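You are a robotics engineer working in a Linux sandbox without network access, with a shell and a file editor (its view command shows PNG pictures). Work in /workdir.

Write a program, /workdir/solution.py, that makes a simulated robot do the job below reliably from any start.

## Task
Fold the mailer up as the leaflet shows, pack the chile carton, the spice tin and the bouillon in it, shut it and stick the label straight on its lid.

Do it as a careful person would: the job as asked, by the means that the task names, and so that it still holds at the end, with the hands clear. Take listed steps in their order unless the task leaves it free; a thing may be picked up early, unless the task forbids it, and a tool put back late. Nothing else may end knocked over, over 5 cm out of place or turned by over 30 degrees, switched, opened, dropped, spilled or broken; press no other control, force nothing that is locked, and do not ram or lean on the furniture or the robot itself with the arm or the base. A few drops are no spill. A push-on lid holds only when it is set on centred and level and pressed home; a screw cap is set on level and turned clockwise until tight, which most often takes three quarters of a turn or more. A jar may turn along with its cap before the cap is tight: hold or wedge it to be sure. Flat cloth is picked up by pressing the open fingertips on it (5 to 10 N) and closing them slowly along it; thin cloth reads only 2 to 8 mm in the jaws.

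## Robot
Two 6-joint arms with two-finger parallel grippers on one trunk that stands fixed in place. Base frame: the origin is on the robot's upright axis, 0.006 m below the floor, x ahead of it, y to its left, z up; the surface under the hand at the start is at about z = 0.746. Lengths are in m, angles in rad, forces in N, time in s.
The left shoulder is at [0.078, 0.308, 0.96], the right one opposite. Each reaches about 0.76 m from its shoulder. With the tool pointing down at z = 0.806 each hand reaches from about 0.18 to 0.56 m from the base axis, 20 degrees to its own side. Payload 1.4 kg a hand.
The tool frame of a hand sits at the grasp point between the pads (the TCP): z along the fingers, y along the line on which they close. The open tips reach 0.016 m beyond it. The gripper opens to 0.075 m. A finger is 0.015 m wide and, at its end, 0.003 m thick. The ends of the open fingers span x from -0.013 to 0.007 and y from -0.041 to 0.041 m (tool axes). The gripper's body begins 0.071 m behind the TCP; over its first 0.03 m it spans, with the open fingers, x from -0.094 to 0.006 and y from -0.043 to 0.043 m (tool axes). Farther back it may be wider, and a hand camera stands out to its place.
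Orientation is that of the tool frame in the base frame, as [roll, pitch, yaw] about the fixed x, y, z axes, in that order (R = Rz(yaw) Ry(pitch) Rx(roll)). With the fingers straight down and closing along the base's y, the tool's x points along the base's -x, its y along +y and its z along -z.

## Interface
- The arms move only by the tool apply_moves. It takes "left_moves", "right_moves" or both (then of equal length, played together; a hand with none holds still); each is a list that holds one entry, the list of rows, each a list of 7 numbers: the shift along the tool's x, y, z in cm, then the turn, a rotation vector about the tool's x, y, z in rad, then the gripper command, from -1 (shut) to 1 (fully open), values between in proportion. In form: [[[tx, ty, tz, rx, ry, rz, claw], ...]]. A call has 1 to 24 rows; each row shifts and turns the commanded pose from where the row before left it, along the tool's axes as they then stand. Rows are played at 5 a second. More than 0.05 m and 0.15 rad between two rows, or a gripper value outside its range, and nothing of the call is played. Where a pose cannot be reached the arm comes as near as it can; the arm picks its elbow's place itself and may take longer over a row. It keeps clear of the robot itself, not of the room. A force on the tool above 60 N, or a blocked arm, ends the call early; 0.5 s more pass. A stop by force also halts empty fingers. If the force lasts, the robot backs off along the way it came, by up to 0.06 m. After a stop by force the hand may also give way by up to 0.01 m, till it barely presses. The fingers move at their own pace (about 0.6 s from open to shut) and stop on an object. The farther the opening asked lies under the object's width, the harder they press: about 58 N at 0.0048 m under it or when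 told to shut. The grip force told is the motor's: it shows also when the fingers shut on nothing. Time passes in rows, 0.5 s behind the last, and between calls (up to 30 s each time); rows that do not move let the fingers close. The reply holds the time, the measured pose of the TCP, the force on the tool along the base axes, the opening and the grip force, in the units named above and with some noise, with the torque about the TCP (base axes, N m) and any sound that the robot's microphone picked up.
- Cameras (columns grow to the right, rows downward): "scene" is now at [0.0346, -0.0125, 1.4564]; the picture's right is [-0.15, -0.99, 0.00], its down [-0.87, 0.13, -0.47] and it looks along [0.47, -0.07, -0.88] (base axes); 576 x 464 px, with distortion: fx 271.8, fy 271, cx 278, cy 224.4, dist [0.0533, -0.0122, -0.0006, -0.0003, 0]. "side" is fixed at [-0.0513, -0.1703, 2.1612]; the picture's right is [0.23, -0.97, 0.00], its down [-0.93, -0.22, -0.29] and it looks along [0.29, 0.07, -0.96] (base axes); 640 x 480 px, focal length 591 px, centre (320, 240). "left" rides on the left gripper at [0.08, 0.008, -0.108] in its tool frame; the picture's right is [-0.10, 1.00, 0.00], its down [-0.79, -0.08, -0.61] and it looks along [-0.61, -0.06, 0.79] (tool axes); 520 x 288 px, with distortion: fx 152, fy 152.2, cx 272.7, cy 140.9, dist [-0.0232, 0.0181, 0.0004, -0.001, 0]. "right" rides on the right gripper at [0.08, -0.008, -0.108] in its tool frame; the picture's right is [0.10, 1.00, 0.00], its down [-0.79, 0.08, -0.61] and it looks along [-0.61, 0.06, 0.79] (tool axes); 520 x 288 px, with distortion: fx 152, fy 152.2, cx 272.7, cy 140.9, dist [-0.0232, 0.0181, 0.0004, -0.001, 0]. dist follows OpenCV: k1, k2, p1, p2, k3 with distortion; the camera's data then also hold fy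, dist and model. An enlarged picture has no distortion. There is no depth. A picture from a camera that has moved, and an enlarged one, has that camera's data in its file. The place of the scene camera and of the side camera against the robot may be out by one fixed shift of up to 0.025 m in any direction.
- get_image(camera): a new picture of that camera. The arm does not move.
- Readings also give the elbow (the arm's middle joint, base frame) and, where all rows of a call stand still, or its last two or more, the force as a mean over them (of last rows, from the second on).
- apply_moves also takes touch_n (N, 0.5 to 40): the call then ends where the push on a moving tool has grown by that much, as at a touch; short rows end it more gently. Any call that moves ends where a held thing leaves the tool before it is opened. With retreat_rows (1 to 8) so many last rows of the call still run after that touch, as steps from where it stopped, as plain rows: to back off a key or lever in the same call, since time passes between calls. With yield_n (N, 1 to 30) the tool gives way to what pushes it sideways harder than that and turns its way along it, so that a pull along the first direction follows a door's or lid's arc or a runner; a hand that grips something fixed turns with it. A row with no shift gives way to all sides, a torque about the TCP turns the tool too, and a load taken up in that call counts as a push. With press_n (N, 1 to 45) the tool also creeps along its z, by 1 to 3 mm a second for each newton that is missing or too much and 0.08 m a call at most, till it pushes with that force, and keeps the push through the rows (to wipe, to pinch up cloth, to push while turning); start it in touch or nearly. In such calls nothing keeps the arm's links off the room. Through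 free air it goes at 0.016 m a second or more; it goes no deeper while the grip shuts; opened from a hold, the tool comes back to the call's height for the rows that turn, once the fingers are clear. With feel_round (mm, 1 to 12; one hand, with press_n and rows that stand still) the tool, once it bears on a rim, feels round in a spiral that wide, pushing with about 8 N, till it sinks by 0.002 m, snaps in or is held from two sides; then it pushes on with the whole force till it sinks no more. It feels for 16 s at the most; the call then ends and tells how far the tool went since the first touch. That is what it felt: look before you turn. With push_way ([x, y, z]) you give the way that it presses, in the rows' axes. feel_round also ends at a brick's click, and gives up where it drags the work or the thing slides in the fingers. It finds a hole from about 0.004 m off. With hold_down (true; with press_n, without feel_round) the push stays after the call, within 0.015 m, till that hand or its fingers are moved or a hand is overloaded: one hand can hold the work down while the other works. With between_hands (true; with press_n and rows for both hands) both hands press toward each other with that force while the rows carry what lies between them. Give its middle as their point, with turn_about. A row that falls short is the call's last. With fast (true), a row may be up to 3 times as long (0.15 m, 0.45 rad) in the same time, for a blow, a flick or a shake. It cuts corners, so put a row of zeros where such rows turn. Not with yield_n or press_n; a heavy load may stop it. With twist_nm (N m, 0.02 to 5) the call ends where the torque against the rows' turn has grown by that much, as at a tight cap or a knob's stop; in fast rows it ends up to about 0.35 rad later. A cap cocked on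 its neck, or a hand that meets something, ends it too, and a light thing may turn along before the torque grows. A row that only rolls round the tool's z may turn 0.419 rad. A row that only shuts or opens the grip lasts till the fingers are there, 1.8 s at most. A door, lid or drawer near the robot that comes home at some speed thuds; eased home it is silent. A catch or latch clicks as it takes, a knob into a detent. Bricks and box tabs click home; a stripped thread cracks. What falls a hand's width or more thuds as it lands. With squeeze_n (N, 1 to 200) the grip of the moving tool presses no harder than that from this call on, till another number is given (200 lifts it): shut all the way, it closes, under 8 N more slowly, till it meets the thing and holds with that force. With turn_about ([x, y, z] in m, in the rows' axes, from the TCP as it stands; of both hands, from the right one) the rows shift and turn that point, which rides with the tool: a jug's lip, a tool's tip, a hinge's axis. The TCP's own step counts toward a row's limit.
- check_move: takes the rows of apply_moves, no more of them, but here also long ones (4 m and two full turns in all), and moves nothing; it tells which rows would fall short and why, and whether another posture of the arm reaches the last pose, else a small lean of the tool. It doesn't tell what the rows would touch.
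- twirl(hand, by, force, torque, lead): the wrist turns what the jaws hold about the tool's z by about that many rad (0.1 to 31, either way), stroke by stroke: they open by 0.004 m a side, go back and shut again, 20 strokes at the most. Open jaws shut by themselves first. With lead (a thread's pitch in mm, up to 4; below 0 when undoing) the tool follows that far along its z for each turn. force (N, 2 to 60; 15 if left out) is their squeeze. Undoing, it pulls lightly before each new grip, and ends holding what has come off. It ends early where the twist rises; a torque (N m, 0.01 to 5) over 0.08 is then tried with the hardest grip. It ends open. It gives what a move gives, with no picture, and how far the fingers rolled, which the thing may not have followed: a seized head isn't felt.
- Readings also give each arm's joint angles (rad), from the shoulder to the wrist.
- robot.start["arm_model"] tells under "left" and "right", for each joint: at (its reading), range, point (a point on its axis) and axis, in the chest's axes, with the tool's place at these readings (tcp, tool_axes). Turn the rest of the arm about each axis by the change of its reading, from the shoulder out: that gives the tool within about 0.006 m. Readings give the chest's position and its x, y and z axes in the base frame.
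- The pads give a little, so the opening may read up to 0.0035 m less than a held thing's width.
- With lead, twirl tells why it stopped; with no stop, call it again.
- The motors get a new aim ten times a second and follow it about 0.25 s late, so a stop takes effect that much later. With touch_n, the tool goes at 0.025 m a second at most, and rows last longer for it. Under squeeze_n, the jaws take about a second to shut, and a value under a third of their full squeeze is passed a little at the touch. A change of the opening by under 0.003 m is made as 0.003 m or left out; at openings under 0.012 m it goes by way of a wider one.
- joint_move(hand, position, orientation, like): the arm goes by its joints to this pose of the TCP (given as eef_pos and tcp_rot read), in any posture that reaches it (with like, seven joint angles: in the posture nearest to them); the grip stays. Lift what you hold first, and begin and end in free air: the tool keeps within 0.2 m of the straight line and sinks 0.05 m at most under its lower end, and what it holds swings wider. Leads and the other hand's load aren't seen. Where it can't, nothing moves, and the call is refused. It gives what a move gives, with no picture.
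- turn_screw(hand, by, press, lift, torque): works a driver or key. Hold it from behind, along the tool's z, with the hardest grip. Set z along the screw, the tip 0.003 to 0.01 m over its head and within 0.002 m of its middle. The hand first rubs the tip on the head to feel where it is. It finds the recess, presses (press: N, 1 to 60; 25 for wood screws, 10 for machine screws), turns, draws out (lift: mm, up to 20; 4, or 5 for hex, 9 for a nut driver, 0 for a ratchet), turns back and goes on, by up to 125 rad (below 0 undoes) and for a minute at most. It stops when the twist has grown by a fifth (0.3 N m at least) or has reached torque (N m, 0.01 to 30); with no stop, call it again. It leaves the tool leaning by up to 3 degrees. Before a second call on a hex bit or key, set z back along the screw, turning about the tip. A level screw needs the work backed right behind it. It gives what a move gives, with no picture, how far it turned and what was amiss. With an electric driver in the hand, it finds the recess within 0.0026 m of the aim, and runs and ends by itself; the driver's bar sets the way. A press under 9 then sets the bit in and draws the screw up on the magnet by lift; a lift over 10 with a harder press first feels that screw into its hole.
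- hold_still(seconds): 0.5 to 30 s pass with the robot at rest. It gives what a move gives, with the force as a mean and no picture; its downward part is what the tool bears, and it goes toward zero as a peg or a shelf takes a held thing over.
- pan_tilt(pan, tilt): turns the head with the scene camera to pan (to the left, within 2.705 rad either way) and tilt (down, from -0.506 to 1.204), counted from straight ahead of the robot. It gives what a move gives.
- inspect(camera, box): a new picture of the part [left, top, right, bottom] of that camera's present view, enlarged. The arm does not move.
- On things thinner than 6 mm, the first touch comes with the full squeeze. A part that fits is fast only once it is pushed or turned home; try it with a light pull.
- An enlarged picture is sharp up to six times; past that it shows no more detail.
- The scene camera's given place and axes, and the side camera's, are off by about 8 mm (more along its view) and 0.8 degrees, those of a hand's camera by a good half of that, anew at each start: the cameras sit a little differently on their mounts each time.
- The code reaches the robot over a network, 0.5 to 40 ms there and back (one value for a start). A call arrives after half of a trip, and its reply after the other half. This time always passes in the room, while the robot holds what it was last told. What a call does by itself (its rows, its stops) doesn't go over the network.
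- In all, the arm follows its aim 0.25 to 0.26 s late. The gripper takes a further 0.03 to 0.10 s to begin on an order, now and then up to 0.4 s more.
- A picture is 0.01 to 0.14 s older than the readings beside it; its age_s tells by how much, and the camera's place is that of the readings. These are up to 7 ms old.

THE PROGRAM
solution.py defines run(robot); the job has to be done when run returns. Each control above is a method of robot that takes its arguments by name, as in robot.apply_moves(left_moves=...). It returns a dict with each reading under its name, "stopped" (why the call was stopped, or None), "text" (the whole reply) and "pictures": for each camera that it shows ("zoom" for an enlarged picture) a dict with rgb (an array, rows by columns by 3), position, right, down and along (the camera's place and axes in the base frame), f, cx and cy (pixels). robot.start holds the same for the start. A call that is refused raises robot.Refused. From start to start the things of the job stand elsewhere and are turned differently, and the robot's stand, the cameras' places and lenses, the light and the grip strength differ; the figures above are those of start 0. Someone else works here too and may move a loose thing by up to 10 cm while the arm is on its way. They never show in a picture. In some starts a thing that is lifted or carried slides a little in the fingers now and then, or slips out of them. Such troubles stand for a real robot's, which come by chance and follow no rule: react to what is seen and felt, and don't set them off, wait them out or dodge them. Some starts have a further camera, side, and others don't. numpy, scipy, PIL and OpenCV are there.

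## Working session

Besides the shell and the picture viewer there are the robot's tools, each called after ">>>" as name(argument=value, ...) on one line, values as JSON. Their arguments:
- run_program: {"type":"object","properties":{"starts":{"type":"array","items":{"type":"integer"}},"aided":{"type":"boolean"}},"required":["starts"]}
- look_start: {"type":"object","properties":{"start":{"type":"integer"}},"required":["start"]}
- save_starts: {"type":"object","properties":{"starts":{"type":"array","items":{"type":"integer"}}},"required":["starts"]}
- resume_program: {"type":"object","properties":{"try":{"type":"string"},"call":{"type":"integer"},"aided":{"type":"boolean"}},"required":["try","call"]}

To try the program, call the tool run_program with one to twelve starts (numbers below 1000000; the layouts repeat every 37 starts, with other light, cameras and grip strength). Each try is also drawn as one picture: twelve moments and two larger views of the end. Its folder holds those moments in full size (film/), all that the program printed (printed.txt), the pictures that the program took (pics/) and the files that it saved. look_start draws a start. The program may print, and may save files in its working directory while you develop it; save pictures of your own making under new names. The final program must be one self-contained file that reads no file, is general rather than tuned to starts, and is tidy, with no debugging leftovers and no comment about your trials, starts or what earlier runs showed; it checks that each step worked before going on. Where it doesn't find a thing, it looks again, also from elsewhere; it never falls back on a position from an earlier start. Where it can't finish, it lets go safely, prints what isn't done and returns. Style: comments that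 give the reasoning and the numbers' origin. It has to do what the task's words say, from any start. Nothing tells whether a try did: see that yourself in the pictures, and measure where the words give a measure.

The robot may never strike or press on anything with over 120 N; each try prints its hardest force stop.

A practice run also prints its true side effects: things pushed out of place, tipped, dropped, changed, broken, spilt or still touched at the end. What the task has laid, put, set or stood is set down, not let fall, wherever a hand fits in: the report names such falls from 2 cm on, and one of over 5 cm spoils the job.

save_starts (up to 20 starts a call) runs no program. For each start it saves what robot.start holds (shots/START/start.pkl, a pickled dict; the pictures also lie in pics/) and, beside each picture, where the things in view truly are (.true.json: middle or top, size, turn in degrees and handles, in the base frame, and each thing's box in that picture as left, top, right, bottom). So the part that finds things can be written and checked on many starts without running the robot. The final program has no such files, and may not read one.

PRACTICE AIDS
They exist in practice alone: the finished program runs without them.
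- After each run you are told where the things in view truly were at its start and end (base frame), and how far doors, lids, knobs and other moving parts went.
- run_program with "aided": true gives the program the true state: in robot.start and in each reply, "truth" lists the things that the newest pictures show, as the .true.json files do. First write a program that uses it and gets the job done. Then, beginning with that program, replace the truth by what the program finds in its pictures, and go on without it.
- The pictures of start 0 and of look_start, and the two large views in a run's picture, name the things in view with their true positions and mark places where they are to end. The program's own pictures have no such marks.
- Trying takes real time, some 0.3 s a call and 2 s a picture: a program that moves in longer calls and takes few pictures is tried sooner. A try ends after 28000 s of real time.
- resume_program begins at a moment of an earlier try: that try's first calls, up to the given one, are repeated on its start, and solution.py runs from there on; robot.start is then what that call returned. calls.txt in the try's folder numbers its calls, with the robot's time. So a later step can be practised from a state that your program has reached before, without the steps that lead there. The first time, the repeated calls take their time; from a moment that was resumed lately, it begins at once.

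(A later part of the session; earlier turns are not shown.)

```bash
cd /workdir && cat src/45_move.py src/47_job.py
```

```text
# ------------------------------------------------------------ planned moves

NO_PUSH = np.zeros(3)


def is_firm(push):
    return push is not None and np.linalg.norm(push) > 5


class Manoeuvre:
    """Steps for one arm that depend on some settings, each (preferred, least, most), which planning may vary."""

    def __init__(self, arm, make, touch={}, **free):
        self.arm, self.make, self.touch, self.free = arm, make, touch, free
        self.settings, self.performed = None, False

    def steps(self):
        return self.make(**self.settings)


class Mover:
    """Plans and plays moves that keep clear of the room and of the other arm."""

    def __init__(self, hands, room):
        self.hands, self.room, self.mailer = hands, room, room.mailer
        self.left, self.right = hands.left, hands.right
        self.steadying = None       # the arm that last held the mailer for the other

    def other(self, arm):
        return self.left if arm is self.right else self.right

    def balls_of(self, arm, steps=None):
        """The balls that cover an arm along some steps, or else as it stands: in its true and in its commanded postures."""
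        states = [(arm.roughly(step.pose)[0], step.push) for step in steps or ()] or [(arm.aim, arm.push)]
        real, commanded = [q for q, _ in states], [q + arm.lead_for(q, push) for q, push in states if is_firm(push)]
        return [np.reshape([arm_balls(arm, q) for q in postures], (-1, len(BALL_RADII), 3)) for postures in (real, commanded)]

    def strains(self, arm, steps, touch={}, beside=None):
        """The worst strains along some steps. `beside` are steps that the other arm takes meanwhile or later."""
        other, opening, worst = self.other(arm), (arm.claw + 1) * 0.0375, {}
        others = self.balls_of(other, beside)
        swept = [flap for step in beside or () if step.folds for flap in raised_flaps(self.mailer, step.folds)]
        for step in steps:
            opening = opening if step.opening is None else step.opening
            q, margin = arm.roughly(step.pose)
            flaps = raised_flaps(self.mailer, step.folds) + (swept if step is steps[-1] else [])
            strains = self.room.strains(arm, step.pose, q, opening, flaps, others, touch)
            if is_firm(step.push):
                # The robot checks its commanded posture, which under a firm push is well off the true one.
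                strains |= self.room.body_strains(arm_balls(arm, q + arm.lead_for(q, step.push)), others, real=False)
            for name, strain in (strains | {"reach": 150 * max(0.12 - margin, 0)}).items():
                worst[name] = max(worst.get(name, 0), strain)
        return worst

    def plan(self, manoeuvre, beside=None):
        """Choose a manoeuvre's settings; gives the strain that is left."""
        def cost(settings):
            return sum(self.strains(manoeuvre.arm, manoeuvre.make(**settings), manoeuvre.touch, beside).values())

        manoeuvre.settings = search(cost, manoeuvre.free, manoeuvre.settings)
        return cost(manoeuvre.settings)

    def easiest(self, manoeuvres):
        strains = {manoeuvre: self.plan(manoeuvre) for manoeuvre in manoeuvres}
        best = min(strains, key=lambda manoeuvre: strains[manoeuvre] + reluctance(manoeuvre.free, manoeuvre.settings))
        return strains[best], best

    def steps_for(self, manoeuvre, beside=None):
        self.plan(manoeuvre, beside)
        return manoeuvre.steps()

    def rest_pose(self, arm):
        return frame(pointing(-EZ, -EX), (0.3, -arm.sign * 0.36, self.room.table + 0.2))

    def way_strains(self, arm, postures, opening):
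        """The strains all along a way through some postures."""
        flaps, others = raised_flaps(self.mailer), self.balls_of(self.other(arm))
        passed = [q for a, b in zip(postures, postures[1:]) for q in np.linspace(a, b, int(np.abs(b - a).max() / 0.06) + 2)]
        poses = [arm.chain.pose(q + arm.offsets) @ TIP for q in passed]
        lowest = min(poses[0][2, 3], poses[-1][2, 3], self.room.table + 0.04) - 5 * MM
        return np.array([max(lowest - pose[2, 3], 0) / MM + sum(self.room.strains(arm, pose, q, opening, flaps, others, load=arm.load).values())
                         for pose, q in zip(poses, passed)])

    def clear_way(self, arm, pose, opening):
        """The postures to pass on the way to a pose. Plain ways are tried first, then ways over random places near
        both ends, and then the best one is varied, till no part of it is tighter than its ends."""
        def allowed(q):
            return np.clip(q, *(arm.chain.limits + (0.12, -0.12)).T)

        def aside(at, back=0.09, shift=(0, 0, 0)):
            return allowed(arm.roughly(shifted(at @ frame(pos=-back * EZ), shift))[0])

        def anywhere(at):
            return aside(at, random.uniform(0, 0.12), random.uniform((-0.08, -0.1, 0), (0.03, 0.1, 0.12)))

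        def ways():
            over = [aside(end, 0, (max(here[2, 3], pose[2, 3]) + 0.025 - end[2, 3]) * EZ) for end in (here, pose)]
            yield from ([], over, [aside(pose)], [aside(here)], [aside(here), aside(pose)], [aside(here), home, aside(pose)])
            yield from ([anywhere(here), *[home][:count % 2], anywhere(pose)] for count in range(20))
            yield from ([allowed(q + random.normal(0, 0.15, 6) * (random.random() < 0.6)) for q in best or [home]] for _ in range(80))

        here, home, random = arm.goal, arm.roughly(self.rest_pose(arm))[0], np.random.default_rng(0)
        least, best = np.inf, None
        for way in (way for way in ways() if all(arm.chain.solve(arm.chain.pose(q))[1] > 0.05 for q in way)):
            strains = self.way_strains(arm, [arm.aim, *way, arm.roughly(pose)[0]], opening)
            if np.all(strains < 2 + np.maximum(np.minimum.accumulate(strains), np.minimum.accumulate(strains[::-1])[::-1])):
                return way
            if strains @ strains + 5 * len(strains) < least:
                least, best = strains @ strains + 5 * len(strains), way
        return best

    def travel(self, arm, pose, opening=None, rest=0):
        """Go through free air to a pose."""
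        way = self.clear_way(arm, pose, max(arm.width, (arm.claw + 1) * 0.0375, opening or 0))
        self.move(arm, [Step(via, opening=opening) for via in (*map(arm.true_pose, way), pose)], pace=0.04, by_joints=True, rest=rest)

    def reach(self, arm, step):
        self.travel(arm, step.pose, step.opening, rest=1)
        if np.linalg.norm(arm.pose[:3, 3] - arm.goal[:3, 3]) > 0.015:
            raise Trouble(f"something is in the {arm.side} hand's way")

    def parked(self, arm):
        return np.allclose(arm.goal, self.rest_pose(arm), atol=0.03)

    def park(self, *arms):
        for arm in arms:
            if not self.parked(arm):
                self.travel(arm, self.rest_pose(arm), rest=2)

    def let_go(self, arm):
        opened = [Step(arm.goal, opening=arm.width + 0.028, rows=4)] * arm.holding
        lifted = Step(shifted(arm.goal, (0.085 if arm.holding else 0.03) * EZ), rows=2)
        self.hands.move({arm: [Step(arm.goal, NO_PUSH, rows=3), *opened, lifted]}, rest=0)
        arm.holding = False

    def withdraw(self, *arms):
        """Let go and park; a hand that holds the mailer down goes last. An arm that is stopped tries again after the other."""
        for arm in 3 * sorted(arms, key=lambda arm: arm is self.steadying):
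            if not self.parked(arm):
                self.let_go(arm)
                with suppress(Trouble):
                    self.park(arm)
        if not all(map(self.parked, arms)):
            raise Trouble("the arms cannot get clear")

    def move_both(self, paths, **options):
        if min(arm.roughly(step.pose)[1] for arm, steps in paths.items() for step in steps) < -0.08:
            raise Trouble("that is out of reach")
        stopped = self.hands.move(paths, **options)
        if stopped:
            self.room.caution += 5 * MM * ("meet" in stopped or "reach" in stopped)
            raise Trouble(stopped)

    def move(self, arm, steps, **options):
        self.move_both({arm: steps}, **options)

    def push_along(self, paths, arm):
        """Take steps in which one arm works against a spring of uncertain force. Where it falls short it pushes
        harder from then on, by the 0.2 N a mm with which the arms give way."""
        more = 0
        for index, step in enumerate(paths[arm]):
            for _ in range(3):
                pushed = Step(step.pose, step.push + more * unit(step.push), rows=step.rows)
                self.move_both({mover: [steps[index]] for mover, steps in paths.items()} | {arm: [pushed]})
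                short = (step.pose - arm.pose)[:3, 3] @ unit(step.push) / MM
                if short < 2.5:
                    break
                more += 0.2 * min(short, 6)
            if short < -2 * np.linalg.norm(step.push):      # nothing takes up the push
                raise Trouble(f"the {arm.side} fingers have slipped off")
            self.mailer.angles |= step.folds

    def perform(self, manoeuvre):
        first, *steps = self.steps_for(manoeuvre)
        self.reach(manoeuvre.arm, first)
        self.move(manoeuvre.arm, steps, rest=0)
        manoeuvre.performed = True
        self.park(manoeuvre.arm)

    def grip(self, arm, force):
        arm.claw, arm.holding = -1.0, True
        self.move(arm, [Step(arm.goal, rows=5)], squeeze_n=force)

    def wait(self, seconds):
        self.hands.robot.hold_still(seconds=seconds)


# ---------------------------------------------- keeping track of the things

ROUGH_TABLE = 0.742     # from the robot's description, to about 0.01 m; the calibration measures it


class Job(Mover):
    """Moves the arms, and keeps up what is known of the mailer and of the things around it."""

    def __init__(self, robot):
        super().__init__(Hands(robot), Room(Mailer(frame(pos=ROUGH_TABLE * EZ)), ROUGH_TABLE))
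        self.eyes = Eyes(self.hands, self.room)
        self.covered = set()        # creases that no longer show
        self.hiding = []            # the corners, in its frame, of things that lie in or on the mailer
        self.seen_angles = dict(self.mailer.angles)
        self.work_place = None      # the pose in which the blank is to be folded

    def lookouts(self):
        """Cameras to look with (None is the head's): as they stand, and then with each hand somewhere else."""
        yield from (None, self.left, self.right)
        for shift in ((0.02, 0.2, 0), (0.14, -0.04, 0), (-0.02, -0.1, 0.03)):
            for arm in (self.left, self.right):
                self.travel(arm, shifted(self.rest_pose(arm), np.multiply(shift, (1, arm.sign, 1))))
                yield from (None, arm)

    def recheck(self, name, camera=None, thing=None):
        """Look closely where a thing is thought to be, and tell whether it is there; None if that place is hidden."""
        thing = thing or self.room.things[name]
        view = self.eyes.view(camera, thing.corners(0.03), [name])
        if name in PACKS:
            shown, (match, pose) = share_shown(view, thing), fit_pack(view, name, thing)
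        else:
            shown, (match, pose) = share_shown(view, thing.label()), fit_feeder(view, thing)
        found = bool(match > (0.75 if name in PACKS else 0.87)) if shown > 0.6 else None
        if found:
            self.room.things[name] = type(thing)(pose, 2 * thing.half)
        return found

    def has_moved(self, name, camera=None):
        before = self.room.things[name].corners()
        return self.recheck(name, camera) is False or np.abs(self.room.things[name].corners() - before).max() > 0.01

    def update(self, name):
        """Find a thing anew unless the first camera that shows its place shows it there."""
        sightings = (self.recheck(name, camera) for camera in (None, self.right, self.left))
        if name not in self.room.things or not next((found for found in sightings if found is not None), True):
            self.find(name)
            self.park(self.left, self.right)

    def find(self, name):
        """Find a pack or the feeder, wherever it is."""
        if name in self.room.things and self.recheck(name):
            return
        for camera in self.lookouts():
            view = self.eyes.view(camera, wanted=[name])
            score, thing = seek_pack(view, self.room.table, name, PACKS[name]) if name in PACKS else seek_feeder(view, self.room.table)
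            if score > 0.25 and self.recheck(name, camera, thing) and (camera is None or self.recheck(name) is not False):
                return
        raise Trouble(f"the {name} is not to be seen")

    def find_leaflet(self):
        """It only has to be kept clear of: if it does not show, it is not where the hands work."""
        sightings = []
        for camera in (None, self.right):
            view = self.eyes.view(camera, wanted=["leaflet"])
            view.open *= 1 - cv2.dilate(view.paint(self.mailer.looks(view.pose[:3, 3])), np.ones((9, 9)))
            sightings.append(seek_leaflet(view, self.room.table))
        score, leaflet = max(sightings, key=lambda sighting: sighting[0])
        if score > 0.33:
            self.room.things["leaflet"] = leaflet

    def look(self, expected={}):
        """Measure the mailer's place and creases. `expected` are the angles of those that were just worked.
        From above alone, heights are uncertain: so parked hands also look, from the sides."""
        mailer = self.mailer
        mailer.angles |= expected
        standing = {flap.name for flap in raised_flaps(mailer)} | set(expected)
        creases = [name for name in PANELS if name in standing - self.covered and "wall top" not in name]
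        unsure = [name for name in creases if name in expected or expected and "wing" in name]      # a touch will turn a wing
        cameras = [None] + [arm for arm in (self.left, self.right) if creases and self.parked(arm)]
        before = {name: self.seen_angles[name] for name in creases}
        for count, guess in enumerate(Mailer(mailer.pose, mailer.angles | angles) for angles in ({}, {}, before)):
            if count:
                guess.pose = seek_mailer(self.eyes.view(), guess, (place_of(guess.pose), (0.15, 0.15, 60 * DEG)))[1]
            space = around(np.vstack([guess.corners(), Mailer(guess.pose, guess.angles | before).corners()]), 0.03)
            views = [self.eyes.view(camera, space) for camera in cameras]
            for view in views:
                view.open *= 1 if view is views[0] else 0.6     # the hands' places are known less well
                for corners in self.hiding:
                    view.open *= 1 - view.paint([(carry(guess.pose, corners), 1)])
            match, seen = fit_mailer(views, guess, creases, unsure)
            if match > 0.85:
                mailer.pose, mailer.angles, self.seen_angles = seen.pose, seen.angles, dict(seen.angles)
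                return
        raise Trouble("the mailer does not look as it should")

    def look_if_still(self):
        """Look again once a hand has arrived: someone may have moved the mailer meanwhile."""
        before = self.mailer.pose
        self.look()
        if np.linalg.norm(place_of(inverse(before) @ self.mailer.pose) * (1, 1, 0.1)) > 0.012:
            raise Trouble("the mailer has moved")


def insist(job, what, done, act, creases=(), tries=3):
    """Do a step, and again as long as the pictures do not show it done. `creases` are those that it may move."""
    for _ in range(tries):
        if done():
            return
        try:
            act()
        except Trouble as trouble:
            print(f"While trying to {what}: {trouble}.")
        job.withdraw(job.left, job.right)
        job.look({name: job.mailer.angles[name] for name in creases})
    if not done():
        raise Trouble(f"could not {what}")


def survey(job):
    """Find everything roughly, with the hands out of the view."""
    job.hands.move({arm: Step(job.rest_pose(arm), opening=0) for arm in (job.left, job.right)}, pace=0.04, by_joints=True)
    job.hands.robot.pan_tilt(pan=0, tilt=1.05)
    job.wait(1)
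    for camera in job.lookouts():
        score, job.mailer.pose = seek_mailer(job.eyes.view(camera), job.mailer, ANYWHERE)
        if score > 0.65:
            break
    else:
        raise Trouble("the flat mailer is not to be seen")
    job.find_leaflet()
    job.find("label feeder")
    job.park(job.left, job.right)


def viewing_poses(job, arm, count):
    """Poses of a hand, as varied as those it will work in, from which its camera sees much of the blank's outline."""
    random, poses = np.random.default_rng(1), []
    outline, view = carry(job.mailer.pose, EDGE_POINTS), job.eyes.view(arm)
    for _ in range(4000):
        along = np.multiply(random.uniform((-0.5, -0.4, -1), (0.8, 1, -1)), (1, arm.sign, 1))
        at = random.uniform((0.27, -0.24, 0.065), (0.54, 0.03, 0.13)) * (1, arm.sign, 1) + job.mailer.pose[:3, 3] * (0, 0.6, 1)
        pose = frame(pointing(along, turn(EZ, arm.sign * random.uniform(-1.2, 2.4)) @ -EX), at)
        shown = view.shows(view.project(outline, pose @ arm.mount), 10) & (np.linalg.norm(outline - at, axis=1) < 0.32)
        if shown.sum() > 130 and sum(job.strains(arm, [Step(pose)]).values()) == 0:
            poses.append(pose)
        if len(poses) == count:
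            break
    return poses


def photograph_blank(job, arm):
    """Shots of the blank for fit_errors, and where the fingers' end shows in them."""
    poses, shots, views, correction = viewing_poses(job, arm, 18), [], [], NO_MOVE
    while poses:
        job.travel(arm, poses.pop(np.argmin([np.abs(arm.roughly(pose)[0] - arm.aim).max() for pose in poses])), rest=2)
        view = job.eyes.view(arm)
        view.pose = view.told @ correction
        views.append(view)
        spread = locate_camera(view, job.mailer)
        if spread is not None:
            correction = inverse(view.told) @ view.pose
            shots.append((arm, arm.q, arm.way, inverse(job.mailer.pose) @ view.pose, spread))
    job.park(arm)
    if len(shots) < 10:
        raise Trouble(f"the {arm.side} camera does not show the flat mailer clearly")
    corner = np.array([5.5, 0, -0.5]) * MM      # the fingers' foremost point as the camera sees them
    return shots, (corner, view.ray(finger_apex(views, view.project(corner, arm.mount))))


def calibrate(job):
    """The fingertips are up to 20 mm from where they are read, and the card's edge is 3 mm high. So the flat blank serves
    as a pattern to measure the errors of both arms and of the head's camera."""
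    mailer, arms = job.mailer, (job.left, job.right)
    job.look()
    before = mailer.corners()
    taken = {arm: photograph_blank(job, arm) for arm in arms}
    job.look()
    if np.abs(mailer.corners() - before).max() > 2 * MM:
        raise Trouble("the mailer was moved while it served as a pattern")
    measured = fit_errors([shot for arm in arms for shot in taken[arm][0]], mailer.pose, {arm: taken[arm][1] for arm in arms})
    mailer.pose, job.eyes.fix = measured, measured @ inverse(mailer.pose) @ job.eyes.fix
    for arm in arms:
        arm.goal = arm.true_pose(arm.aim, arm.way)
    view = job.eyes.view(points=around(mailer.corners(), 0.02))
    if locate_camera(view, mailer) is None:
        raise Trouble("the head's camera does not show the flat mailer clearly")
    job.eyes.fix = view.pose @ inverse(job.eyes.whole["scene"].told)
    job.room.table, job.room.slack = mailer.pose[2, 3] - CARD / 2, 0


def getting_ready(job):
    survey(job)
    insist(job, "measure the arms' errors", lambda: job.room.slack == 0, lambda: calibrate(job))
    job.find_leaflet()
    for name in ("label feeder", *PACKS):
        job.find(name)
    job.park(job.left, job.right)
```

```bash
cd /workdir && cat src/15_arm.py src/60_lid.py
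```

```text
# Every hand pose below is that of the middle of the fingers' end, in the tool's axes.
TIP = frame(pos=(1 * MM, 0, 16 * MM))

# A moving joint trails its command by about this much (rad), which is its friction over its stiffness.
FRICTION_LAG = np.array([4, 21, 12, 11, 13, 11]) * MM
STIFFNESS = np.array([80, 80, 80, 10, 10, 10])       # N m a rad, from the force readings when pressing on the table

# Expected size of each error of an arm: a shift and a turn of each of its six links (a joint's zero is the
# turn about its axis), joint zeros, play, sag per N m of gravity, and the shift and turn of the camera's mount.
ERROR_SIZES = np.concatenate([np.tile([0.0015] * 3 + [0.008] * 3, 6), [0.015, 0.015, 0.02, 0.04, 0.04, 0.04],
                              [0.003] * 6, [1e-6, 0.0015, 0.0015, 0.008, 0.008, 1e-6], [0.004] * 3 + [0.008] * 3])
MOUNT_ERROR = slice(54, 60)
NO_LOAD = np.zeros((0, 3))


class Arm:
    """What is known of one arm: its errors, its last reading and the command it holds."""

    def __init__(self, side, start):
        self.side = side
        self.sign = 1 if side == "right" else -1        # its side along the mailer's x
        self.chain = Chain(start["arm_model"][side], np.array(start["chest position"]))
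        self.set_errors(np.zeros(len(ERROR_SIZES)))
        self.lag = FRICTION_LAG.copy()
        self.way = np.zeros(6)      # which way each joint was last driven, -1 to 1
        self.trim = np.zeros(6)     # what the readings asked to be added to the command
        self.push = np.zeros(3)     # the force (N) that the fingertips are to exert
        self.claw = 1.0
        self.holding = False
        self.load = NO_LOAD         # points on what it carries, in the hand's frame
        self.mount = None           # its camera's told pose in the hand's frame
        self.read(start)
        self.adopt()

    def read(self, reply):
        rot = Rotation.from_euler("xyz", reply[self.side + "_tcp_rot"]).as_matrix()
        self.told = frame(rot, reply[self.side + "_eef_pos"])
        self.q = self.chain.solve(self.told)[0]
        self.width = reply[self.side + "_grip_width"]
        self.force = np.array(reply.get(self.side + "_mean force", reply[self.side + "_force"]))

    def adopt(self):
        """Take the measured pose as the commanded one, as the robot does after a stop."""
        self.command, self.aim, self.goal = self.told, self.q, self.pose
        self.way, self.trim, self.push = np.zeros(6), np.zeros(6), np.zeros(3)

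    def set_errors(self, errors):
        self.errors = errors
        self.offsets = errors[36:42] + np.sum(errors[:36].reshape(6, 6)[:, 3:] * self.chain.axes, axis=1)
        self.bends = [frame(pos=point) @ small_pose(v) @ frame(pos=-point)
                      for point, v in zip(self.chain.points, errors[:36].reshape(6, 6))]

    def weight_torques(self, q):
        """Gravity's torque at each joint, from rough link masses (kg); the calibration scales it."""
        tool, points, axes = self.chain.links(q)
        places = np.array([points[0], (points[1] + points[2]) / 2, (points[2] + points[3]) / 2, points[4],
                           carry(tool, self.chain.wrist), carry(tool, [-0.04, 0, -0.08])])
        masses = np.triu(np.tile([0, 1.4, 1.0, 0.45, 0.35, 0.7], (6, 1)))
        levers = masses @ places - masses.sum(1)[:, None] * points
        return 9.81 * (axes[:, 1] * levers[:, 0] - axes[:, 0] * levers[:, 1])

    def true_pose(self, q, way=0, torques=None):
        """Where the fingertips truly are at these joint readings."""
        zeros, play, sag = self.errors[36:54].reshape(3, 6)
        angles = q + zeros + play * way + sag * (self.weight_torques(q) if torques is None else torques)
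        pose = np.eye(4)
        for bend, point, axis, angle in zip(self.bends, self.chain.points, self.chain.axes, angles - self.chain.zero):
            rot = turn(axis, angle)
            pose = pose @ bend @ frame(rot, point - rot @ point)
        return pose @ self.chain.tool @ TIP

    @property
    def pose(self):
        return self.true_pose(self.q, self.way)

    def angles_for(self, pose, way=0):
        """The joint readings at which the fingertips are truly at this pose, and their margin to the limits."""
        nominal = pose @ inverse(TIP)
        for _ in range(3):
            q = self.chain.solve(nominal)[0]
            nominal = pose @ inverse(self.true_pose(q, way)) @ self.chain.pose(q)
        return self.chain.solve(nominal)

    def roughly(self, pose):
        """As angles_for, but quicker and to a degree or so: for planning."""
        q, margin = self.chain.solve(pose @ inverse(TIP))
        return q - self.offsets, margin

    def lead_for(self, q, push):
        """How far each joint's command has to lead for the fingertips to exert a force."""
        tool, points, axes = self.chain.links(q)
        return np.cross(axes, (tool @ TIP)[:3, 3] - points) @ push / STIFFNESS

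    def row_to(self, q):
        """The row that brings the joints to q: each is led by its friction lag the way it is going."""
        self.way = np.clip(self.way + (q - self.aim) / 0.002, -1, 1)
        self.aim = q
        lead = self.lag * self.way + self.trim + self.lead_for(q, self.push)
        pose = self.chain.pose(np.clip(q + lead, *(self.chain.limits + (0.02, -0.02)).T))
        step, self.command = inverse(self.command) @ pose, pose
        spin = Rotation.from_matrix(step[:3, :3]).as_rotvec()
        return [*map(float, 100 * step[:3, 3]), *map(float, spin), float(self.claw)]


def halves(row):
    """Two rows that together make this one."""
    shift, spin = np.array(row[:3]) / 2, np.array(row[3:6]) / 2
    later = Rotation.from_rotvec(-spin).apply(shift)
    return [[*map(float, part), *map(float, spin), row[6]] for part in (shift, later)]


def pointing(along, edge):
    """Tool axes with the fingers pointing along one direction and their straight edge (camera side) toward another."""
    z = unit(along)
    x = unit(edge - z * (z @ edge))
    return np.column_stack([x, np.cross(z, x), z])


def leaning(arm, out, back=0, spin=0):
    """Tool axes (in the mailer's) of a hand that leans to its own side and back toward the robot, in degrees.
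    Its camera is on the robot's side; a spin of 90 brings that to the hand's own side."""
    return (turn(EY, arm.sign * out * DEG) @ turn(EX, back * DEG) @ turn(EZ, arm.sign * spin * DEG)
            @ pointing(-EZ, -EY))


def claw_for(opening):
    return float(np.clip(opening / 0.0375 - 1, -1, 1))


class Step:
    """A pose for the fingertips, the force (N) and the opening (m) they are to have there, and the fewest rows to it."""

    def __init__(self, pose, push=None, opening=None, rows=1, folds=None):
        self.pose, self.push, self.opening, self.rows, self.folds = pose, push, opening, rows, folds

    def held(self, seconds):
        return [self, Step(self.pose, self.push, rows=round(5 * seconds), folds=self.folds)]


class Hands:
    """Moves both arms along paths of true fingertip poses."""

    def __init__(self, robot):
        self.robot = robot
        self.arms = {side: Arm(side, robot.start) for side in SIDES}
        self.left, self.right = self.arms["left"], self.arms["right"]
        self.clicks = 0

    def read(self, reply):
        self.clicks += reply["text"].count("click")
        for arm in self.arms.values():
            arm.read(reply)

    def play(self, rows, **options):
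        try:
            reply = self.robot.apply_moves(**{arm.side + "_moves": [r] for arm, r in rows.items()}, **options)
        except self.robot.Refused as refusal:
            reply = self.robot.hold_still(seconds=0.5) | {"stopped": str(refusal)}
        self.read(reply)
        short = [arm for arm in rows if arm.side + " hand out of reach" in reply["text"]]
        for arm in self.arms.values() if reply["stopped"] else short:
            self.restate(arm)
        return reply["stopped"] or ("out of reach" if short else None)

    def restate(self, arm):
        """After a stop or a row that fell short the robot's commanded pose is unknown: give it outright."""
        angles = Rotation.from_matrix(arm.told[:3, :3]).as_euler("xyz")
        arm.adopt()
        try:
            self.read(self.robot.joint_move(hand=arm.side, position=arm.told[:3, 3].tolist(), orientation=angles.tolist()))
        except self.robot.Refused:
            pass

    def move(self, paths, pace=0.025, by_joints=False, rest=2, **options):
        """Take each arm through its steps (equally many for each), at up to `pace` m a row; tell why it stopped."""
        paths = {arm: [s if isinstance(s, Step) else Step(s) for s in (path if isinstance(path, list) else [path])]
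                 for arm, path in paths.items()}
        rows = {arm: [] for arm in paths}
        for steps in zip(*paths.values()):
            legs = [(arm, step, arm.angles_for(step.pose, arm.way)[0]) for arm, step in zip(paths, steps)]
            count = 1
            for arm, step, angles in legs:
                # A row may turn 0.15 rad; 0.1 leaves room for the friction leads changing sides.
                gap = inverse(arm.goal) @ step.pose
                spin = max(np.linalg.norm(rotvec(gap[:3, :3])), *np.abs(angles - arm.aim))
                count = max(count, step.rows, np.linalg.norm(gap[:3, 3]) / pace, spin / 0.1)
            count = int(np.ceil(count))
            for arm, step, angles in legs:
                aim, push, claw = arm.aim, arm.push, arm.claw
                if np.allclose(step.pose, arm.goal):
                    angles = aim
                for t in np.arange(1, count + 1) / count:
                    if step.push is not None:
                        arm.push = push + t * (step.push - push)
                    if step.opening is not None:
                        arm.claw = claw + t * (claw_for(step.opening) - claw)
                    if by_joints or angles is aim:
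                        rows[arm].append(arm.row_to(aim + t * (angles - aim)))
                    else:
                        rows[arm].append(arm.row_to(arm.angles_for(blend(arm.goal, step.pose, t), arm.way)[0]))
                arm.goal = step.pose
        for arm in rows:
            rows[arm] += [[0.0] * 6 + [float(arm.claw)]] * rest
        holds = {arm: Step(arm.goal, arm.push, rows=3) for arm in self.arms.values() if arm not in rows and arm.push.any()}
        stopped = self.play_all(rows, **options)
        if stopped and holds:       # a stop also lets off the hand that stood still
            self.move(holds)
        return stopped

    def play_all(self, rows, **options):
        """Play any number of rows, halving those that are too long for one."""
        steps, todo = [], list(zip(*rows.values()))
        while todo:
            step = todo.pop(0)
            if all(np.linalg.norm(row[:3]) < 4.9 and np.linalg.norm(row[3:6]) < 0.148 for row in step):
                steps.append(step)
            else:
                todo[:0] = zip(*map(halves, step))
        for first in range(0, len(steps), 24):
            stopped = self.play(dict(zip(rows, map(list, zip(*steps[first:first + 24])))), **options)
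            if stopped:
                return stopped
        return None

    def settle(self, *arms, within=0.8 * MM, tries=3):
        """In free air: correct the command by the readings until the fingertips are where they should be."""
        for _ in range(tries):
            off = [arm for arm in arms if np.linalg.norm(arm.pose[:3, 3] - arm.goal[:3, 3]) > within]
            if not off:
                return
            for arm in off:
                error = arm.aim - arm.q
                moves = np.abs(error) > 0.0012
                onward = moves & (error * arm.way > 0)
                arm.trim = np.clip(np.where(onward, arm.trim + error, np.where(moves, 0, arm.trim)), -0.03, 0.03)
                arm.way = np.where(moves & ~onward, np.sign(error), arm.way)
            self.play_all({arm: [arm.row_to(arm.aim), arm.row_to(arm.aim)] for arm in off})


# ------------------------------------------------------------------- the lid

def wing_push(job, arm):
    """Push a wing round by its middle. It is to rest just short of square: the side wall guides it in from there,
    but farther in it would come down on the packs."""
    mailer, name = job.mailer, arm.side + " lid wing"

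    def make(**leans):
        def behind(angle, load=0.0, off=0):
            # The lid gives way to the push, and the finger has to follow or it would slide past the crease.
            folds = {name: angle, "lid": mailer.angles["lid"] + load * np.interp(angle, (35, 95, 150), (11, 0, -6))}
            wing = mailer.folded(folds)[name]
            at = carry(wing, np.array([arm.sign * np.interp(angle, (40, 100), (134, 129)), 204, -6]) * MM) / MM
            return Step(mailer.hand(at, swayed(arm, leans, angle / 160), (0, 0, off)), mailer.way(1.3 * load * wing[:3, 2]), 0,
                        folds=folds | {name: max(angle, now)})

        now = mailer.angles[name]
        farthest = 150 + 8 * min(fold.tries, 2) * (now > 60)
        *pushes, last = (behind(angle, min((angle - now) / 35, 1)) for angle in np.linspace(now + 15, farthest, 7))
        return [behind(now - 25, off=45), behind(now - 25), *pushes, *last.held(8), behind(125, 0.4), behind(75), behind(70, off=45)]

    fold = Fold(arm, make, {name: 12}, {name: 87}, 80, **swaying(out=(55, 20, 85), back=(0, -25, 45), spin=(0, -90, 130)))
    return fold


def flap_turn(job, arm):
    """Take the tuck flap between the fingers and turn it: a push would fold the lid instead. Resting at about
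    63 degrees, it will press on the front wall from within and so hold the lid shut."""
    mailer = job.mailer

    def make(x, lean, give):
        def at(angle, off=0, load=0, **more):
            folds = {"tuck flap": angle, "lid": mailer.angles["lid"] - give * load}
            rot = turn(EZ, -arm.sign * lean * DEG) @ pointing(-EY, arm.sign * EX)
            pose = mailer.pose @ mailer.folded(folds)["tuck flap"] @ frame(rot, np.array([arm.sign * x, 291, 0]) * MM)
            return Step(pose @ frame(pos=-off * MM * EZ), mailer.way((2.2 + give / 13) * load * EY), folds=folds, **more)

        now = mailer.angles["tuck flap"]
        *turning, last = (at(angle, load=1, opening=0) for angle in np.linspace(now + 30, 115 + 6 * fold.tries, 4))
        return [at(now, 55, opening=0.06), at(now), *turning, *last.held(5), at(64), at(64, opening=0.04, rows=4), at(64, 55)]

    def play(job, arm, steps):
        job.move(arm, steps[:1])
        job.grip(arm, 30)
        job.move(arm, steps[1:])
        arm.holding = False

    fold = Fold(arm, make, {"tuck flap": 70}, {"tuck flap": 63}, 52, play, x=(55, 0, 62), lean=(70, 30, 90), give=(10, 0, 20))
    return fold


def lid_flaps(job):
    turning = job.easiest(flap_turn(job, arm) for arm in (job.right, job.left))[1]
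    fold_in_turn(job, by_front_wall, turning, wing_push(job, turning.arm))
    fold_in_turn(job, by_front_wall, wing_push(job, job.other(turning.arm)))


def flap_guide(job, arm):
    """Bring the lid down with a fingertip that sticks to the tuck flap, bending that on the way. The flap's end comes
    level with the front wall at 64 degrees of the lid, and has to be bent by 103 by then to pass behind it."""
    mailer = job.mailer

    def make(x, **leans):
        def on(lid, flap, lid_moment, off=0):
            folds = {"lid": lid, "tuck flap": flap}
            panel = mailer.folded(folds)["tuck flap"]
            at = carry(panel, np.array([arm.sign * x, 259 + 31, -3 - off]) * MM) / MM
            # The push that balances both creases (N m): the flap's takes 0.08 and 0.0025 a degree, the lid's 0.01 a degree up to 0.3.
            square, (run, rise) = (0.08 + 0.0025 * (flap - rest)) / 0.031 * (off == 0), polar(0.1295, flap)
            along = (lid_moment - square * (0.031 + run)) / rise
            return Step(mailer.hand(at, swayed(arm, leans, lid / 55)), mailer.way(panel[:3, :3] @ (0, along, square)), 0, 3, folds)

        now, rest = mailer.angles["lid"], mailer.angles["tuck flap"]
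        falling = [on(max(lid, now + 2), rest + more, moment) for lid, more, moment in ((8, 6, 0.1), (23, 16, 0.23), (38, 22, 0.3))]
        bending = [on(max(lid, now - 6), *more) for lid, *more in ((44, 95, 0.12), (51, 113, -0.05), (61, 113, -0.05), (72, 108, -0.03))]
        return [on(now, rest, 0, 25), on(now, rest, 0, 1), *falling, *bending, on(76, 100, 0, 22)]

    return Manoeuvre(arm, make, {"tuck flap": 12, "front wall": 12}, x=(15, -30, 45),
                     **swaying(out=(25, 0, 65), back=(20, 0, 45), spin=(80, -30, 130)))


def lid_hold(job, arm, x, beside):
    """Press on the lid beside the other hand's steps, near its crease: there a push that steadies the box just balances the lid."""
    mailer = job.mailer

    def make(x, out, back, spin):
        def on(step, force=0, off=0):
            folds = {"lid": step.folds["lid"]}
            at = carry(mailer.folded(folds)["lid"], np.array([x, 129.5 + 35, -3 - off]) * MM) / MM
            return Step(mailer.hand(at, leaning(arm, out, back, spin)), mailer.way((0, *polar(-force, folds["lid"] + 5))), 0, 3, folds)

        return [on(beside[0], off=25), *map(on, beside, (0, 6, 11, 12, 12))]

    return Manoeuvre(arm, make, {"lid": 12, "back wall": 12}, x=(x, x - 60, x + 60), out=(30, 0, 60), back=(0, -20, 25), spin=(60, -60, 130))


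def lid_press(job, arm):
    """Press the lid's front edge down."""
    def make(x, out, back, spin):
        above, on, down, off = (job.mailer.hand((arm.sign * x, *at), leaning(arm, out, back, spin)) for at in (
            (-42, 140), (-48, 85), (-50, 65), (-50, 140)))
        return [Step(above, opening=0), Step(on, -4 * EZ, rows=8, folds={"lid": 82}), Step(down, rows=6, folds={"lid": 92}),
                *Step(down, -11 * EZ, rows=3, folds={"lid": 92}).held(8), Step(down, NO_PUSH, rows=3, folds={"lid": 92}), Step(off, rows=5)]

    return Manoeuvre(arm, make, dict.fromkeys(PANELS, 15), x=(0, -10, 60), out=(10, 0, 50), back=(5, -10, 35), spin=(20, -60, 130))


def tuck_in(job):
    making_room(job)
    guide = job.easiest(flap_guide(job, arm) for arm in (job.right, job.left))[1]
    arm, other = guide.arm, job.other(guide.arm)
    job.reach(arm, guide.steps()[0])
    job.look_if_still()
    steps = guide.steps()
    holding = job.steps_for(lid_hold(job, other, arm.sign * guide.settings["x"], steps[4:]), [Step(step.pose) for step in steps[4:]])
    job.move(arm, steps[:1])
    job.hands.settle(arm)
    job.move(arm, steps[1:4], rest=0)
    job.push_along({arm: steps[4:5]}, arm)
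    job.reach(other, holding[0])
    job.steadying = other
    job.move(other, holding[1:2])
    job.push_along({arm: steps[5:-1], other: holding[2:]}, arm)
    job.move(arm, steps[-1:])
    job.perform(lid_press(job, arm))
    job.mailer.angles |= {"lid": 91, "tuck flap": 90}


def keep_shut(job):
    insist(job, "shut the lid", lambda: job.mailer.angles["lid"] > 86,
           lambda: job.perform(job.easiest(lid_press(job, arm) for arm in (job.left, job.right))[1]), ["lid"])


def shutting(job):
    # Unless the flap holds it from within, the lid springs back to about 60 degrees.
    insist(job, "tuck in the flap", lambda: job.mailer.angles["lid"] > 76, lambda: tuck_in(job), ["lid", "tuck flap"])
    job.hiding = []
    job.covered |= {"tuck flap", "left lid wing", "right lid wing"}
    job.mailer.angles |= {"left lid wing": 90, "right lid wing": 90}
    keep_shut(job)
```

```bash
cd /workdir && cat src/48_slide.py src/49_place.py src/30_mailer.py src/70_run.py
```

```text
# ------------------------------------------- bringing the blank within reach

class Edge:
    """A place on a free edge of the flat blank. `inward` is square to the edge, `camera` runs along it.
    The hand is open by `fork` mm and leans outward by `ramp` degrees, so that only its outer finger touches."""

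    def __init__(self, mailer, at, inward, camera, fork=34, ramp=12):
        self.mailer, self.at, self.inward, self.camera = mailer, np.append(at, 0), unit(inward), unit(camera)
        self.fork, self.ramp = fork, ramp
        self.pad = -np.sign(np.cross(-EZ, self.camera) @ self.inward) * fork / 2      # the outer finger's tool y

    def step(self, inset, rise, push=(0, 0), ramp=None, lean=0, rows=3, folds=None):
        """The outer finger's tip so far in from the edge and so high, pushing inward and upward."""
        axes = (turn(np.cross(-EZ, self.inward), (ramp or self.ramp) * DEG) @ turn(np.cross(EZ, self.camera), lean * DEG)
                @ pointing(-EZ, self.camera))
        pose = self.mailer.hand(self.at + inset * self.inward + rise * EZ, axes, (0, self.pad, 0))
        return Step(pose, self.mailer.way(push[0] * self.inward + push[1] * EZ), self.fork * MM, rows, folds)


# Places on the outline (mm) that face each other: across the blank, and along it.
ACROSS = [(234.7, -12), (234.7, 12), (162.5, -86), (162.5, 86), (146, 205)]
OPPOSITES = [((-a[0], a[1]), b) for a in ACROSS for b in ACROSS if abs(a[1] - b[1]) < 100] + [
    ((side * a, low), (side * b, high)) for side in (-1, 1)
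    for a, low, b, high in ((50, -129.4, 50, 316.9), (130, -125.3, 130, 125.3), (85, -129.4, 130, 125.3), (205, -61.9, 205, 61.9))]
BLANK_MIDDLE = frame(pos=(0, 0.065, 0))


def slide_path(start, end, bulge):
    """Poses for the blank, 25 mm or 6 degrees apart: it turns about its middle, which goes along a bow."""
    a, b = place_of(start @ BLANK_MIDDLE), place_of(end @ BLANK_MIDDLE)
    change = np.append((b - a)[:2], wrap(b[2] - a[2]))
    count = int(max((np.linalg.norm(change[:2]) + np.linalg.norm(bulge)) / 0.025, abs(change[2]) / 0.1)) + 2
    return [on_table(*(a + t * change + 4 * t * (1 - t) * np.append(bulge, 0)), start[2, 3]) @ inverse(BLANK_MIDDLE)
            for t in np.linspace(0, 1, count)]


def slide_grip(job, path, ignored=()):
    """The way to take the blank that can follow a path farthest: for each arm, an Edge at each pose that it gets to; or None."""
    def follow(arm, at, opposite, camera, fork, ramp):
        inward, edges = np.append(np.subtract(opposite, at), 0), []
        for pose in path:
            edge = Edge(Mailer(pose), at, inward, camera * np.cross(EZ, inward), fork, ramp)
            step = edge.step(-5, 0)
            if arm.roughly(step.pose)[1] < 0.09 or sum((job.strains(arm, [step]) | dict.fromkeys(["arm", *ignored], 0)).values()) > 4:
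                break
            edges.append(edge)
        return edges

        apart = [job.strains(job.left, [a.step(12, 0)], beside=[b.step(12, 0)])["arm"] < 4 for a, b in zip(left, right)]
        count = (apart + [False]).index(False)
        return {job.left: left[:count], job.right: right[:count]}

    best, most = None, 1.2
    for places in OPPOSITES + [pair[::-1] for pair in OPPOSITES]:
        worth = 1 - 1.5 * np.abs(unit(np.subtract(*places))).min()     # a slanting pair may slip
        lefts, rights = ([follow(arm, *ends, camera, *hand) for hand in ((34, 12), (72, 6), (22, 24)) for camera in (1, -1)]
                         for arm, ends in ((job.left, places), (job.right, places[::-1])))
        for left, right in product(lefts, rights):
            if worth * min(len(left), len(right)) > most and worth * len((grip := together(left, right))[job.left]) > most:
                best, most = grip, worth * len(grip[job.left])
    return best


def slide_blank(job, grip):
    """Fingertips on its face only slip. So each hand lays one against an edge, lifts that a little and so draws it along."""
    if grip is None:
        raise Trouble("no two opposite edges are within reach")
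    light, firsts = (4, 0.5), {arm: edges[0] for arm, edges in grip.items()}
    for arm, edge in firsts.items():
        job.reach(arm, edge.step(-8, 30))
    job.look_if_still()
    job.move_both({arm: [edge.step(-5, 7)] for arm, edge in firsts.items()})
    job.hands.settle(*grip)
    job.move_both({arm: [edge.step(-4.5, -2, (0, -2))] for arm, edge in firsts.items()})
    felt = {arm: np.clip((arm.pose - arm.goal)[2, 3] / MM - 2, -3, 2) for arm in grip}
    job.move_both({arm: [edge.step(0, felt[arm] - 2, (5.5, -2)), edge.step(0, felt[arm] - 1, (5.5, -1)), edge.step(0, felt[arm], light, rows=2),
                          edge.step(0, 7, light, rows=5)] for arm, edge in firsts.items()})
    if any((arm.pose - arm.goal)[:3, 3] @ unit(arm.push) > 0.013 for arm in grip):
        raise Trouble("a finger has slipped off the edge")
    job.move_both({arm: [edge.step(0, 7, light, rows=1) for edge in edges[1:]] for arm, edges in grip.items()}, pace=0.01)
    job.move_both({arm: [last.step(0, 2, (2, 0)), last.step(-5, 3), last.step(-12, 40)] for arm, (*_, last) in grip.items()}, rest=0)
    job.mailer.pose = grip[job.left][-1].mailer.pose


# ----------------------------------------------------- making room for the work

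PANEL_MARKS = {name: np.vstack([PANEL_DOTS[name][::2], *(np.linspace(a, b, int(np.linalg.norm(b - a) / 0.02) + 1, endpoint=False)
                                                         for a, b in zip(panel[3], np.roll(panel[3], 1, axis=0)))])
               for name, panel in PANELS.items()}
# Where fingers come down beside the blank to raise a wall.
LANDINGS = {"front wall": grid_mm((20, 50, 80), (-150,)), "back wall": grid_mm((-180, -215, -250), (175, 205, 235)),
            "left outer wall": grid_mm((-265,), (-20, 10, 40)), "right outer wall": grid_mm((265,), (-20, 10, 40))}


def footprint(mailer):
    return np.vstack([carry(mailer.folded()[name], marks) for name, marks in PANEL_MARKS.items()]) * (1, 1, 0)


def work_area(mailer):
    """The table that has to be bare, in the mailer's frame."""
    return np.vstack([footprint(mailer), *(spots for name, spots in LANDINGS.items() if mailer.angles[name] < 70)])


def gap_to(thing, points):
    """From a thing to the nearest of some points on the table."""
    return min(thing.distance(points + up * EZ).min() for up in (5 * MM, 0.07))


def awkwardness(job, pose, area):
    """Both arms can do all their folds with the lid pointing away from the robot and the floor about 0.41 m ahead.
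    The feeder and the leaflet must stay where they are; a pack in the way only costs time."""
    x, y, yaw = place_of(pose)
    total = ((x - 0.412) / 0.022) ** 2 + (y / 0.075) ** 2 + (wrap(yaw / DEG + 88, 360) / 6) ** 2
    for name, thing in job.room.things.items():
        gap = gap_to(thing, carry(pose, area))
        total += 0.8 * (gap < 0.025) if name in PACKS else np.interp(gap, (-0.05, 0.012, 0.03, 0.09), (500, 10, 2, 0))
    return total


def choose_work_place(job, area):
    return min((on_table(x, y, yaw * DEG, job.mailer.pose[2, 3]) for x in np.arange(0.38, 0.435, 0.01)
                for y in np.arange(-0.15, 0.25, 0.015) for yaw in (-94, -88, -82, -76)), key=lambda pose: awkwardness(job, pose, area))


def clear_paths(job):
    """Ways to the work place, the clearest first."""
    def cost(path):
        points = np.vstack([carry(pose, marks) for pose in path[1:]])
        return len(path) + sum(shortfall(thing.distance(points), 20) * (0.05 if name in PACKS else 3) for name, thing in job.room.things.items())

    marks = footprint(job.mailer) + 5 * MM * EZ
    return sorted((slide_path(job.mailer.pose, job.work_place, bulge) for bulge in grid_mm(*[(-100, -50, 0, 50, 100)] * 2)[:, :2]), key=cost)


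def can_follow(job, path):
    while len(path) > 1 and (grip := slide_grip(job, path, ignored=PACKS)):
        path = path[len(grip[job.left]) - 1:]
    return len(path) == 1


def on_front_wall(mailer, arm, x, lean, radius=40, angle=None):
    """The pose of a hand that has the front wall between its fingers."""
    wall = mailer.pose @ mailer.folded(angle and {"front wall": angle})["front wall"]
    rot = turn(EZ, arm.sign * lean * DEG) @ pointing(EY, arm.sign * EX)
    return wall @ frame(rot, np.array([arm.sign * x, -66.5 - radius, 0]) * MM)


def drag(job, path):
    """Once the front wall is up, it is the mailer's handle."""
    def dragging(arm):
        def make(x, lean):
            def at(pose, radius=38):
                return on_front_wall(Mailer(pose, job.mailer.angles), arm, x, lean, radius)

            return [Step(at(path[0], 85), opening=0.03), Step(at(path[0])), *(Step(at(pose), opening=0) for pose in path[::-2][::-1]),
                    Step(at(path[-1]), opening=0.03, rows=5), Step(at(path[-1], 85))]

        return Manoeuvre(arm, make, {"front wall": 50}, x=(15, 0, 60), lean=(15, 0, 38))

    manoeuvre = job.easiest(dragging(arm) for arm in (job.left, job.right))[1]
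    arm, (above, on, *steps) = manoeuvre.arm, manoeuvre.steps()
    job.reach(arm, above)
    job.look_if_still()
    job.move(arm, [on], rest=0)
    job.grip(arm, 35)
    job.move(arm, steps, pace=0.012)
    arm.holding, job.mailer.pose = False, path[-1]


def making_room(job):
    """See where the things are now, bring the mailer to a good place, and move the packs out of the way."""
    def bring():
        flat, paths = job.mailer.angles["front wall"] < 60, clear_paths(job)
        path = next((path for path in paths[:15] if flat and can_follow(job, path)), paths[0])
        clear(np.vstack([carry(pose, footprint(job.mailer)) for pose in path[1:]] + [carry(job.work_place, area)]))
        if flat:
            slide_blank(job, slide_grip(job, path))
        else:
            drag(job, path)

    def clear(points):
        def is_clear(name):
            job.update(name)
            return gap_to(job.room.things[name], points) > 0.008

        for name in PACKS:
            if name in job.room.things and gap_to(job.room.things[name], points) < 0.008:
                insist(job, f"move the {name} out of the way", lambda: is_clear(name), lambda: set_aside(job, name, points), tries=5)

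    for name in sorted(job.room.things.keys() - {"leaflet"}):
        job.update(name)
    area = work_area(job.mailer)
    job.work_place = choose_work_place(job, area)
    insist(job, "bring the mailer within reach", lambda: awkwardness(job, job.mailer.pose, area) < awkwardness(job, job.work_place, area) + 1.7,
           bring, tries=8)
    clear(carry(job.mailer.pose, area))


# ------------------------------------------------------- the mailer's panels

def oblong(x0, x1, y0, y1):
    return [(x0, y0), (x1, y0), (x1, y1), (x0, y1)]


def list_panels():
    """For each panel: its parent, a point on their crease, the way it lies from there, and its corners (flat, mm)."""
    panels = {
        "floor": (None, (0, 0), EX, oblong(-103.3, 103.3, -66.5, 66.5)),
        "front wall": ("floor", (0, -66.5), -EY, oblong(-100, 100, -129.4, -66.5)),
        "back wall": ("floor", (0, 66.5), EY, oblong(-100, 100, 66.5, 129.5)),
        "lid": ("back wall", (0, 129.5), EY, oblong(-92, 92, 129.5, 259)),
        "tuck flap": ("lid", (0, 259), EY, [(-87, 259), (87, 259), (87, 299), (80.7, 310.7), (69, 316.9),
                                            (-69, 316.9), (-80.7, 310.7), (-87, 299)])}
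    ear = np.array([(100, 70.5), (162.5, 70.5), (162.5, 111.8), (138, 124.8), (100, 127.4)])
    wing = [(92, 133.7), (104, 136), (115.7, 143.2), (131, 161.3), (146, 187), (146, 234.4), (92, 253)]
    for side, sign in (("left ", -1), ("right ", 1)):
        for name, parent, crease, corners in (
                ("front ear", "front wall", 100, ear * (1, -1)), ("back ear", "back wall", 100, ear),
                ("outer wall", "floor", 103.3, oblong(103.3, 166.3, -68, 68)),
                ("wall top", side + "outer wall", 166.3, oblong(166.3, 173.2, -63.7, 63.7)),
                ("inner wall", side + "wall top", 173.2, [(173.2, -63.4), (234.7, -60.5), (234.7, 60.5), (173.2, 63.4)]),
                ("lid wing", "lid", 92, wing)):
            panels[side + name] = (parent, (sign * crease, 0), sign * EX, np.multiply(corners, (sign, 1)))
    return {name: (parent, np.append(crease, 0) * MM, np.cross(way, EZ), np.pad(corners, ((0, 0), (0, 1))) * MM)
            for name, (parent, crease, way, corners) in panels.items()}


PANELS = list_panels()
LEVERS = {"back wall": 0.25, "lid": 0.19}     # how far the card reaches from a crease, where that is much over 0.07 m


def panel_skin(name):
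    """A panel's two faces, and its narrow sides: each with its outward normal and whether it is a crease."""
    corners = PANELS[name][3]
    creases = [panel[1:3] for other, panel in PANELS.items() if name in (other, panel[0]) and other != "floor"]
    sides = []
    for a, b in zip(corners, np.roll(corners, -1, axis=0)):
        normal = np.cross(b - a, EZ)
        creased = any(np.abs(np.cross([a, b] - point, axis)).max() < MM for point, axis in creases)
        sides.append((np.array([end + up * CARD * EZ for end in (a, b) for up in (-0.5, 0.5)]),
                      normal * np.sign(normal @ (a - corners.mean(0))), creased))
    return (corners - CARD / 2 * EZ, corners + CARD / 2 * EZ), sides


SKINS = {name: panel_skin(name) for name in PANELS}


@lru_cache(maxsize=512)
def folded_frames(angles):
    frames = {None: NO_MOVE}
    for angle, (name, (parent, crease, axis, _)) in zip(angles, PANELS.items()):
        rot = turn(axis, angle * DEG)
        frames[name] = frames[parent] @ frame(rot, crease - rot @ crease)
    return frames


class Mailer:
    """Where the mailer is and how far each crease is folded (degrees)."""

    def __init__(self, pose, angles=None):
        self.pose = pose
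        self.angles = dict.fromkeys(PANELS, 0.0) | (angles or {})

    def folded(self, folds=None):
        """For each panel, the pose that takes its flat coordinates to the mailer's, with some creases set otherwise."""
        return folded_frames(tuple((self.angles | (folds or {})).values()))

    def corners(self):
        return np.vstack([carry(self.pose @ self.folded()[name], panel[3]) for name, panel in PANELS.items()])

    def looks(self, eye):
        """The shapes that show from a point, from far to near. The card is teal (1) but for its cut edges (0)."""
        frames, layers = self.folded(), []
        for name, (faces, sides) in SKINS.items():
            pose = self.pose @ frames[name]
            seen_from = (eye - pose[:3, 3]) @ pose[:3, :3]
            shapes = [(side, int(creased)) for side, normal, creased in sides if normal @ (seen_from - side[0]) > 0]
            shapes.append((faces[int(seen_from[2] > 0)], 1))
            layers.append((carry(pose, faces[0].mean(0))[2], [(carry(pose, points), value) for points, value in shapes]))
        return [shape for _, shapes in sorted(layers, key=lambda layer: layer[0]) for shape in shapes]

    def hand(self, at, rot, part=(0, 0, 0)):
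        """The hand's pose with a part of it (mm from the middle of the tips) at a point (mm, the mailer's axes)."""
        return self.pose @ frame(rot, np.multiply(at, MM)) @ frame(pos=np.multiply(part, -MM))

    def way(self, vector):
        return self.pose[:3, :3] @ np.asarray(vector, float)


# ------------------------------------------------------------- the whole job

STAGES = {"finding the things": getting_ready, "the front wall": front_wall, "the back wall": back_wall, "the ears": ears,
          "the side walls": sides, "packing": packing, "the lid's flaps": lid_flaps, "shutting the lid": shutting, "the label": labelling}


def run(robot):
    job, todo = Job(robot), dict(STAGES)
    try:
        for name, stage in STAGES.items():
            stage(job)
            del todo[name]
    except (Trouble, robot.Refused) as trouble:
        print(f"Giving up: {trouble}. Not done: {', '.join(todo)}.")
    for arm in (job.left, job.right):
        with suppress(Trouble):
            job.withdraw(arm)
```

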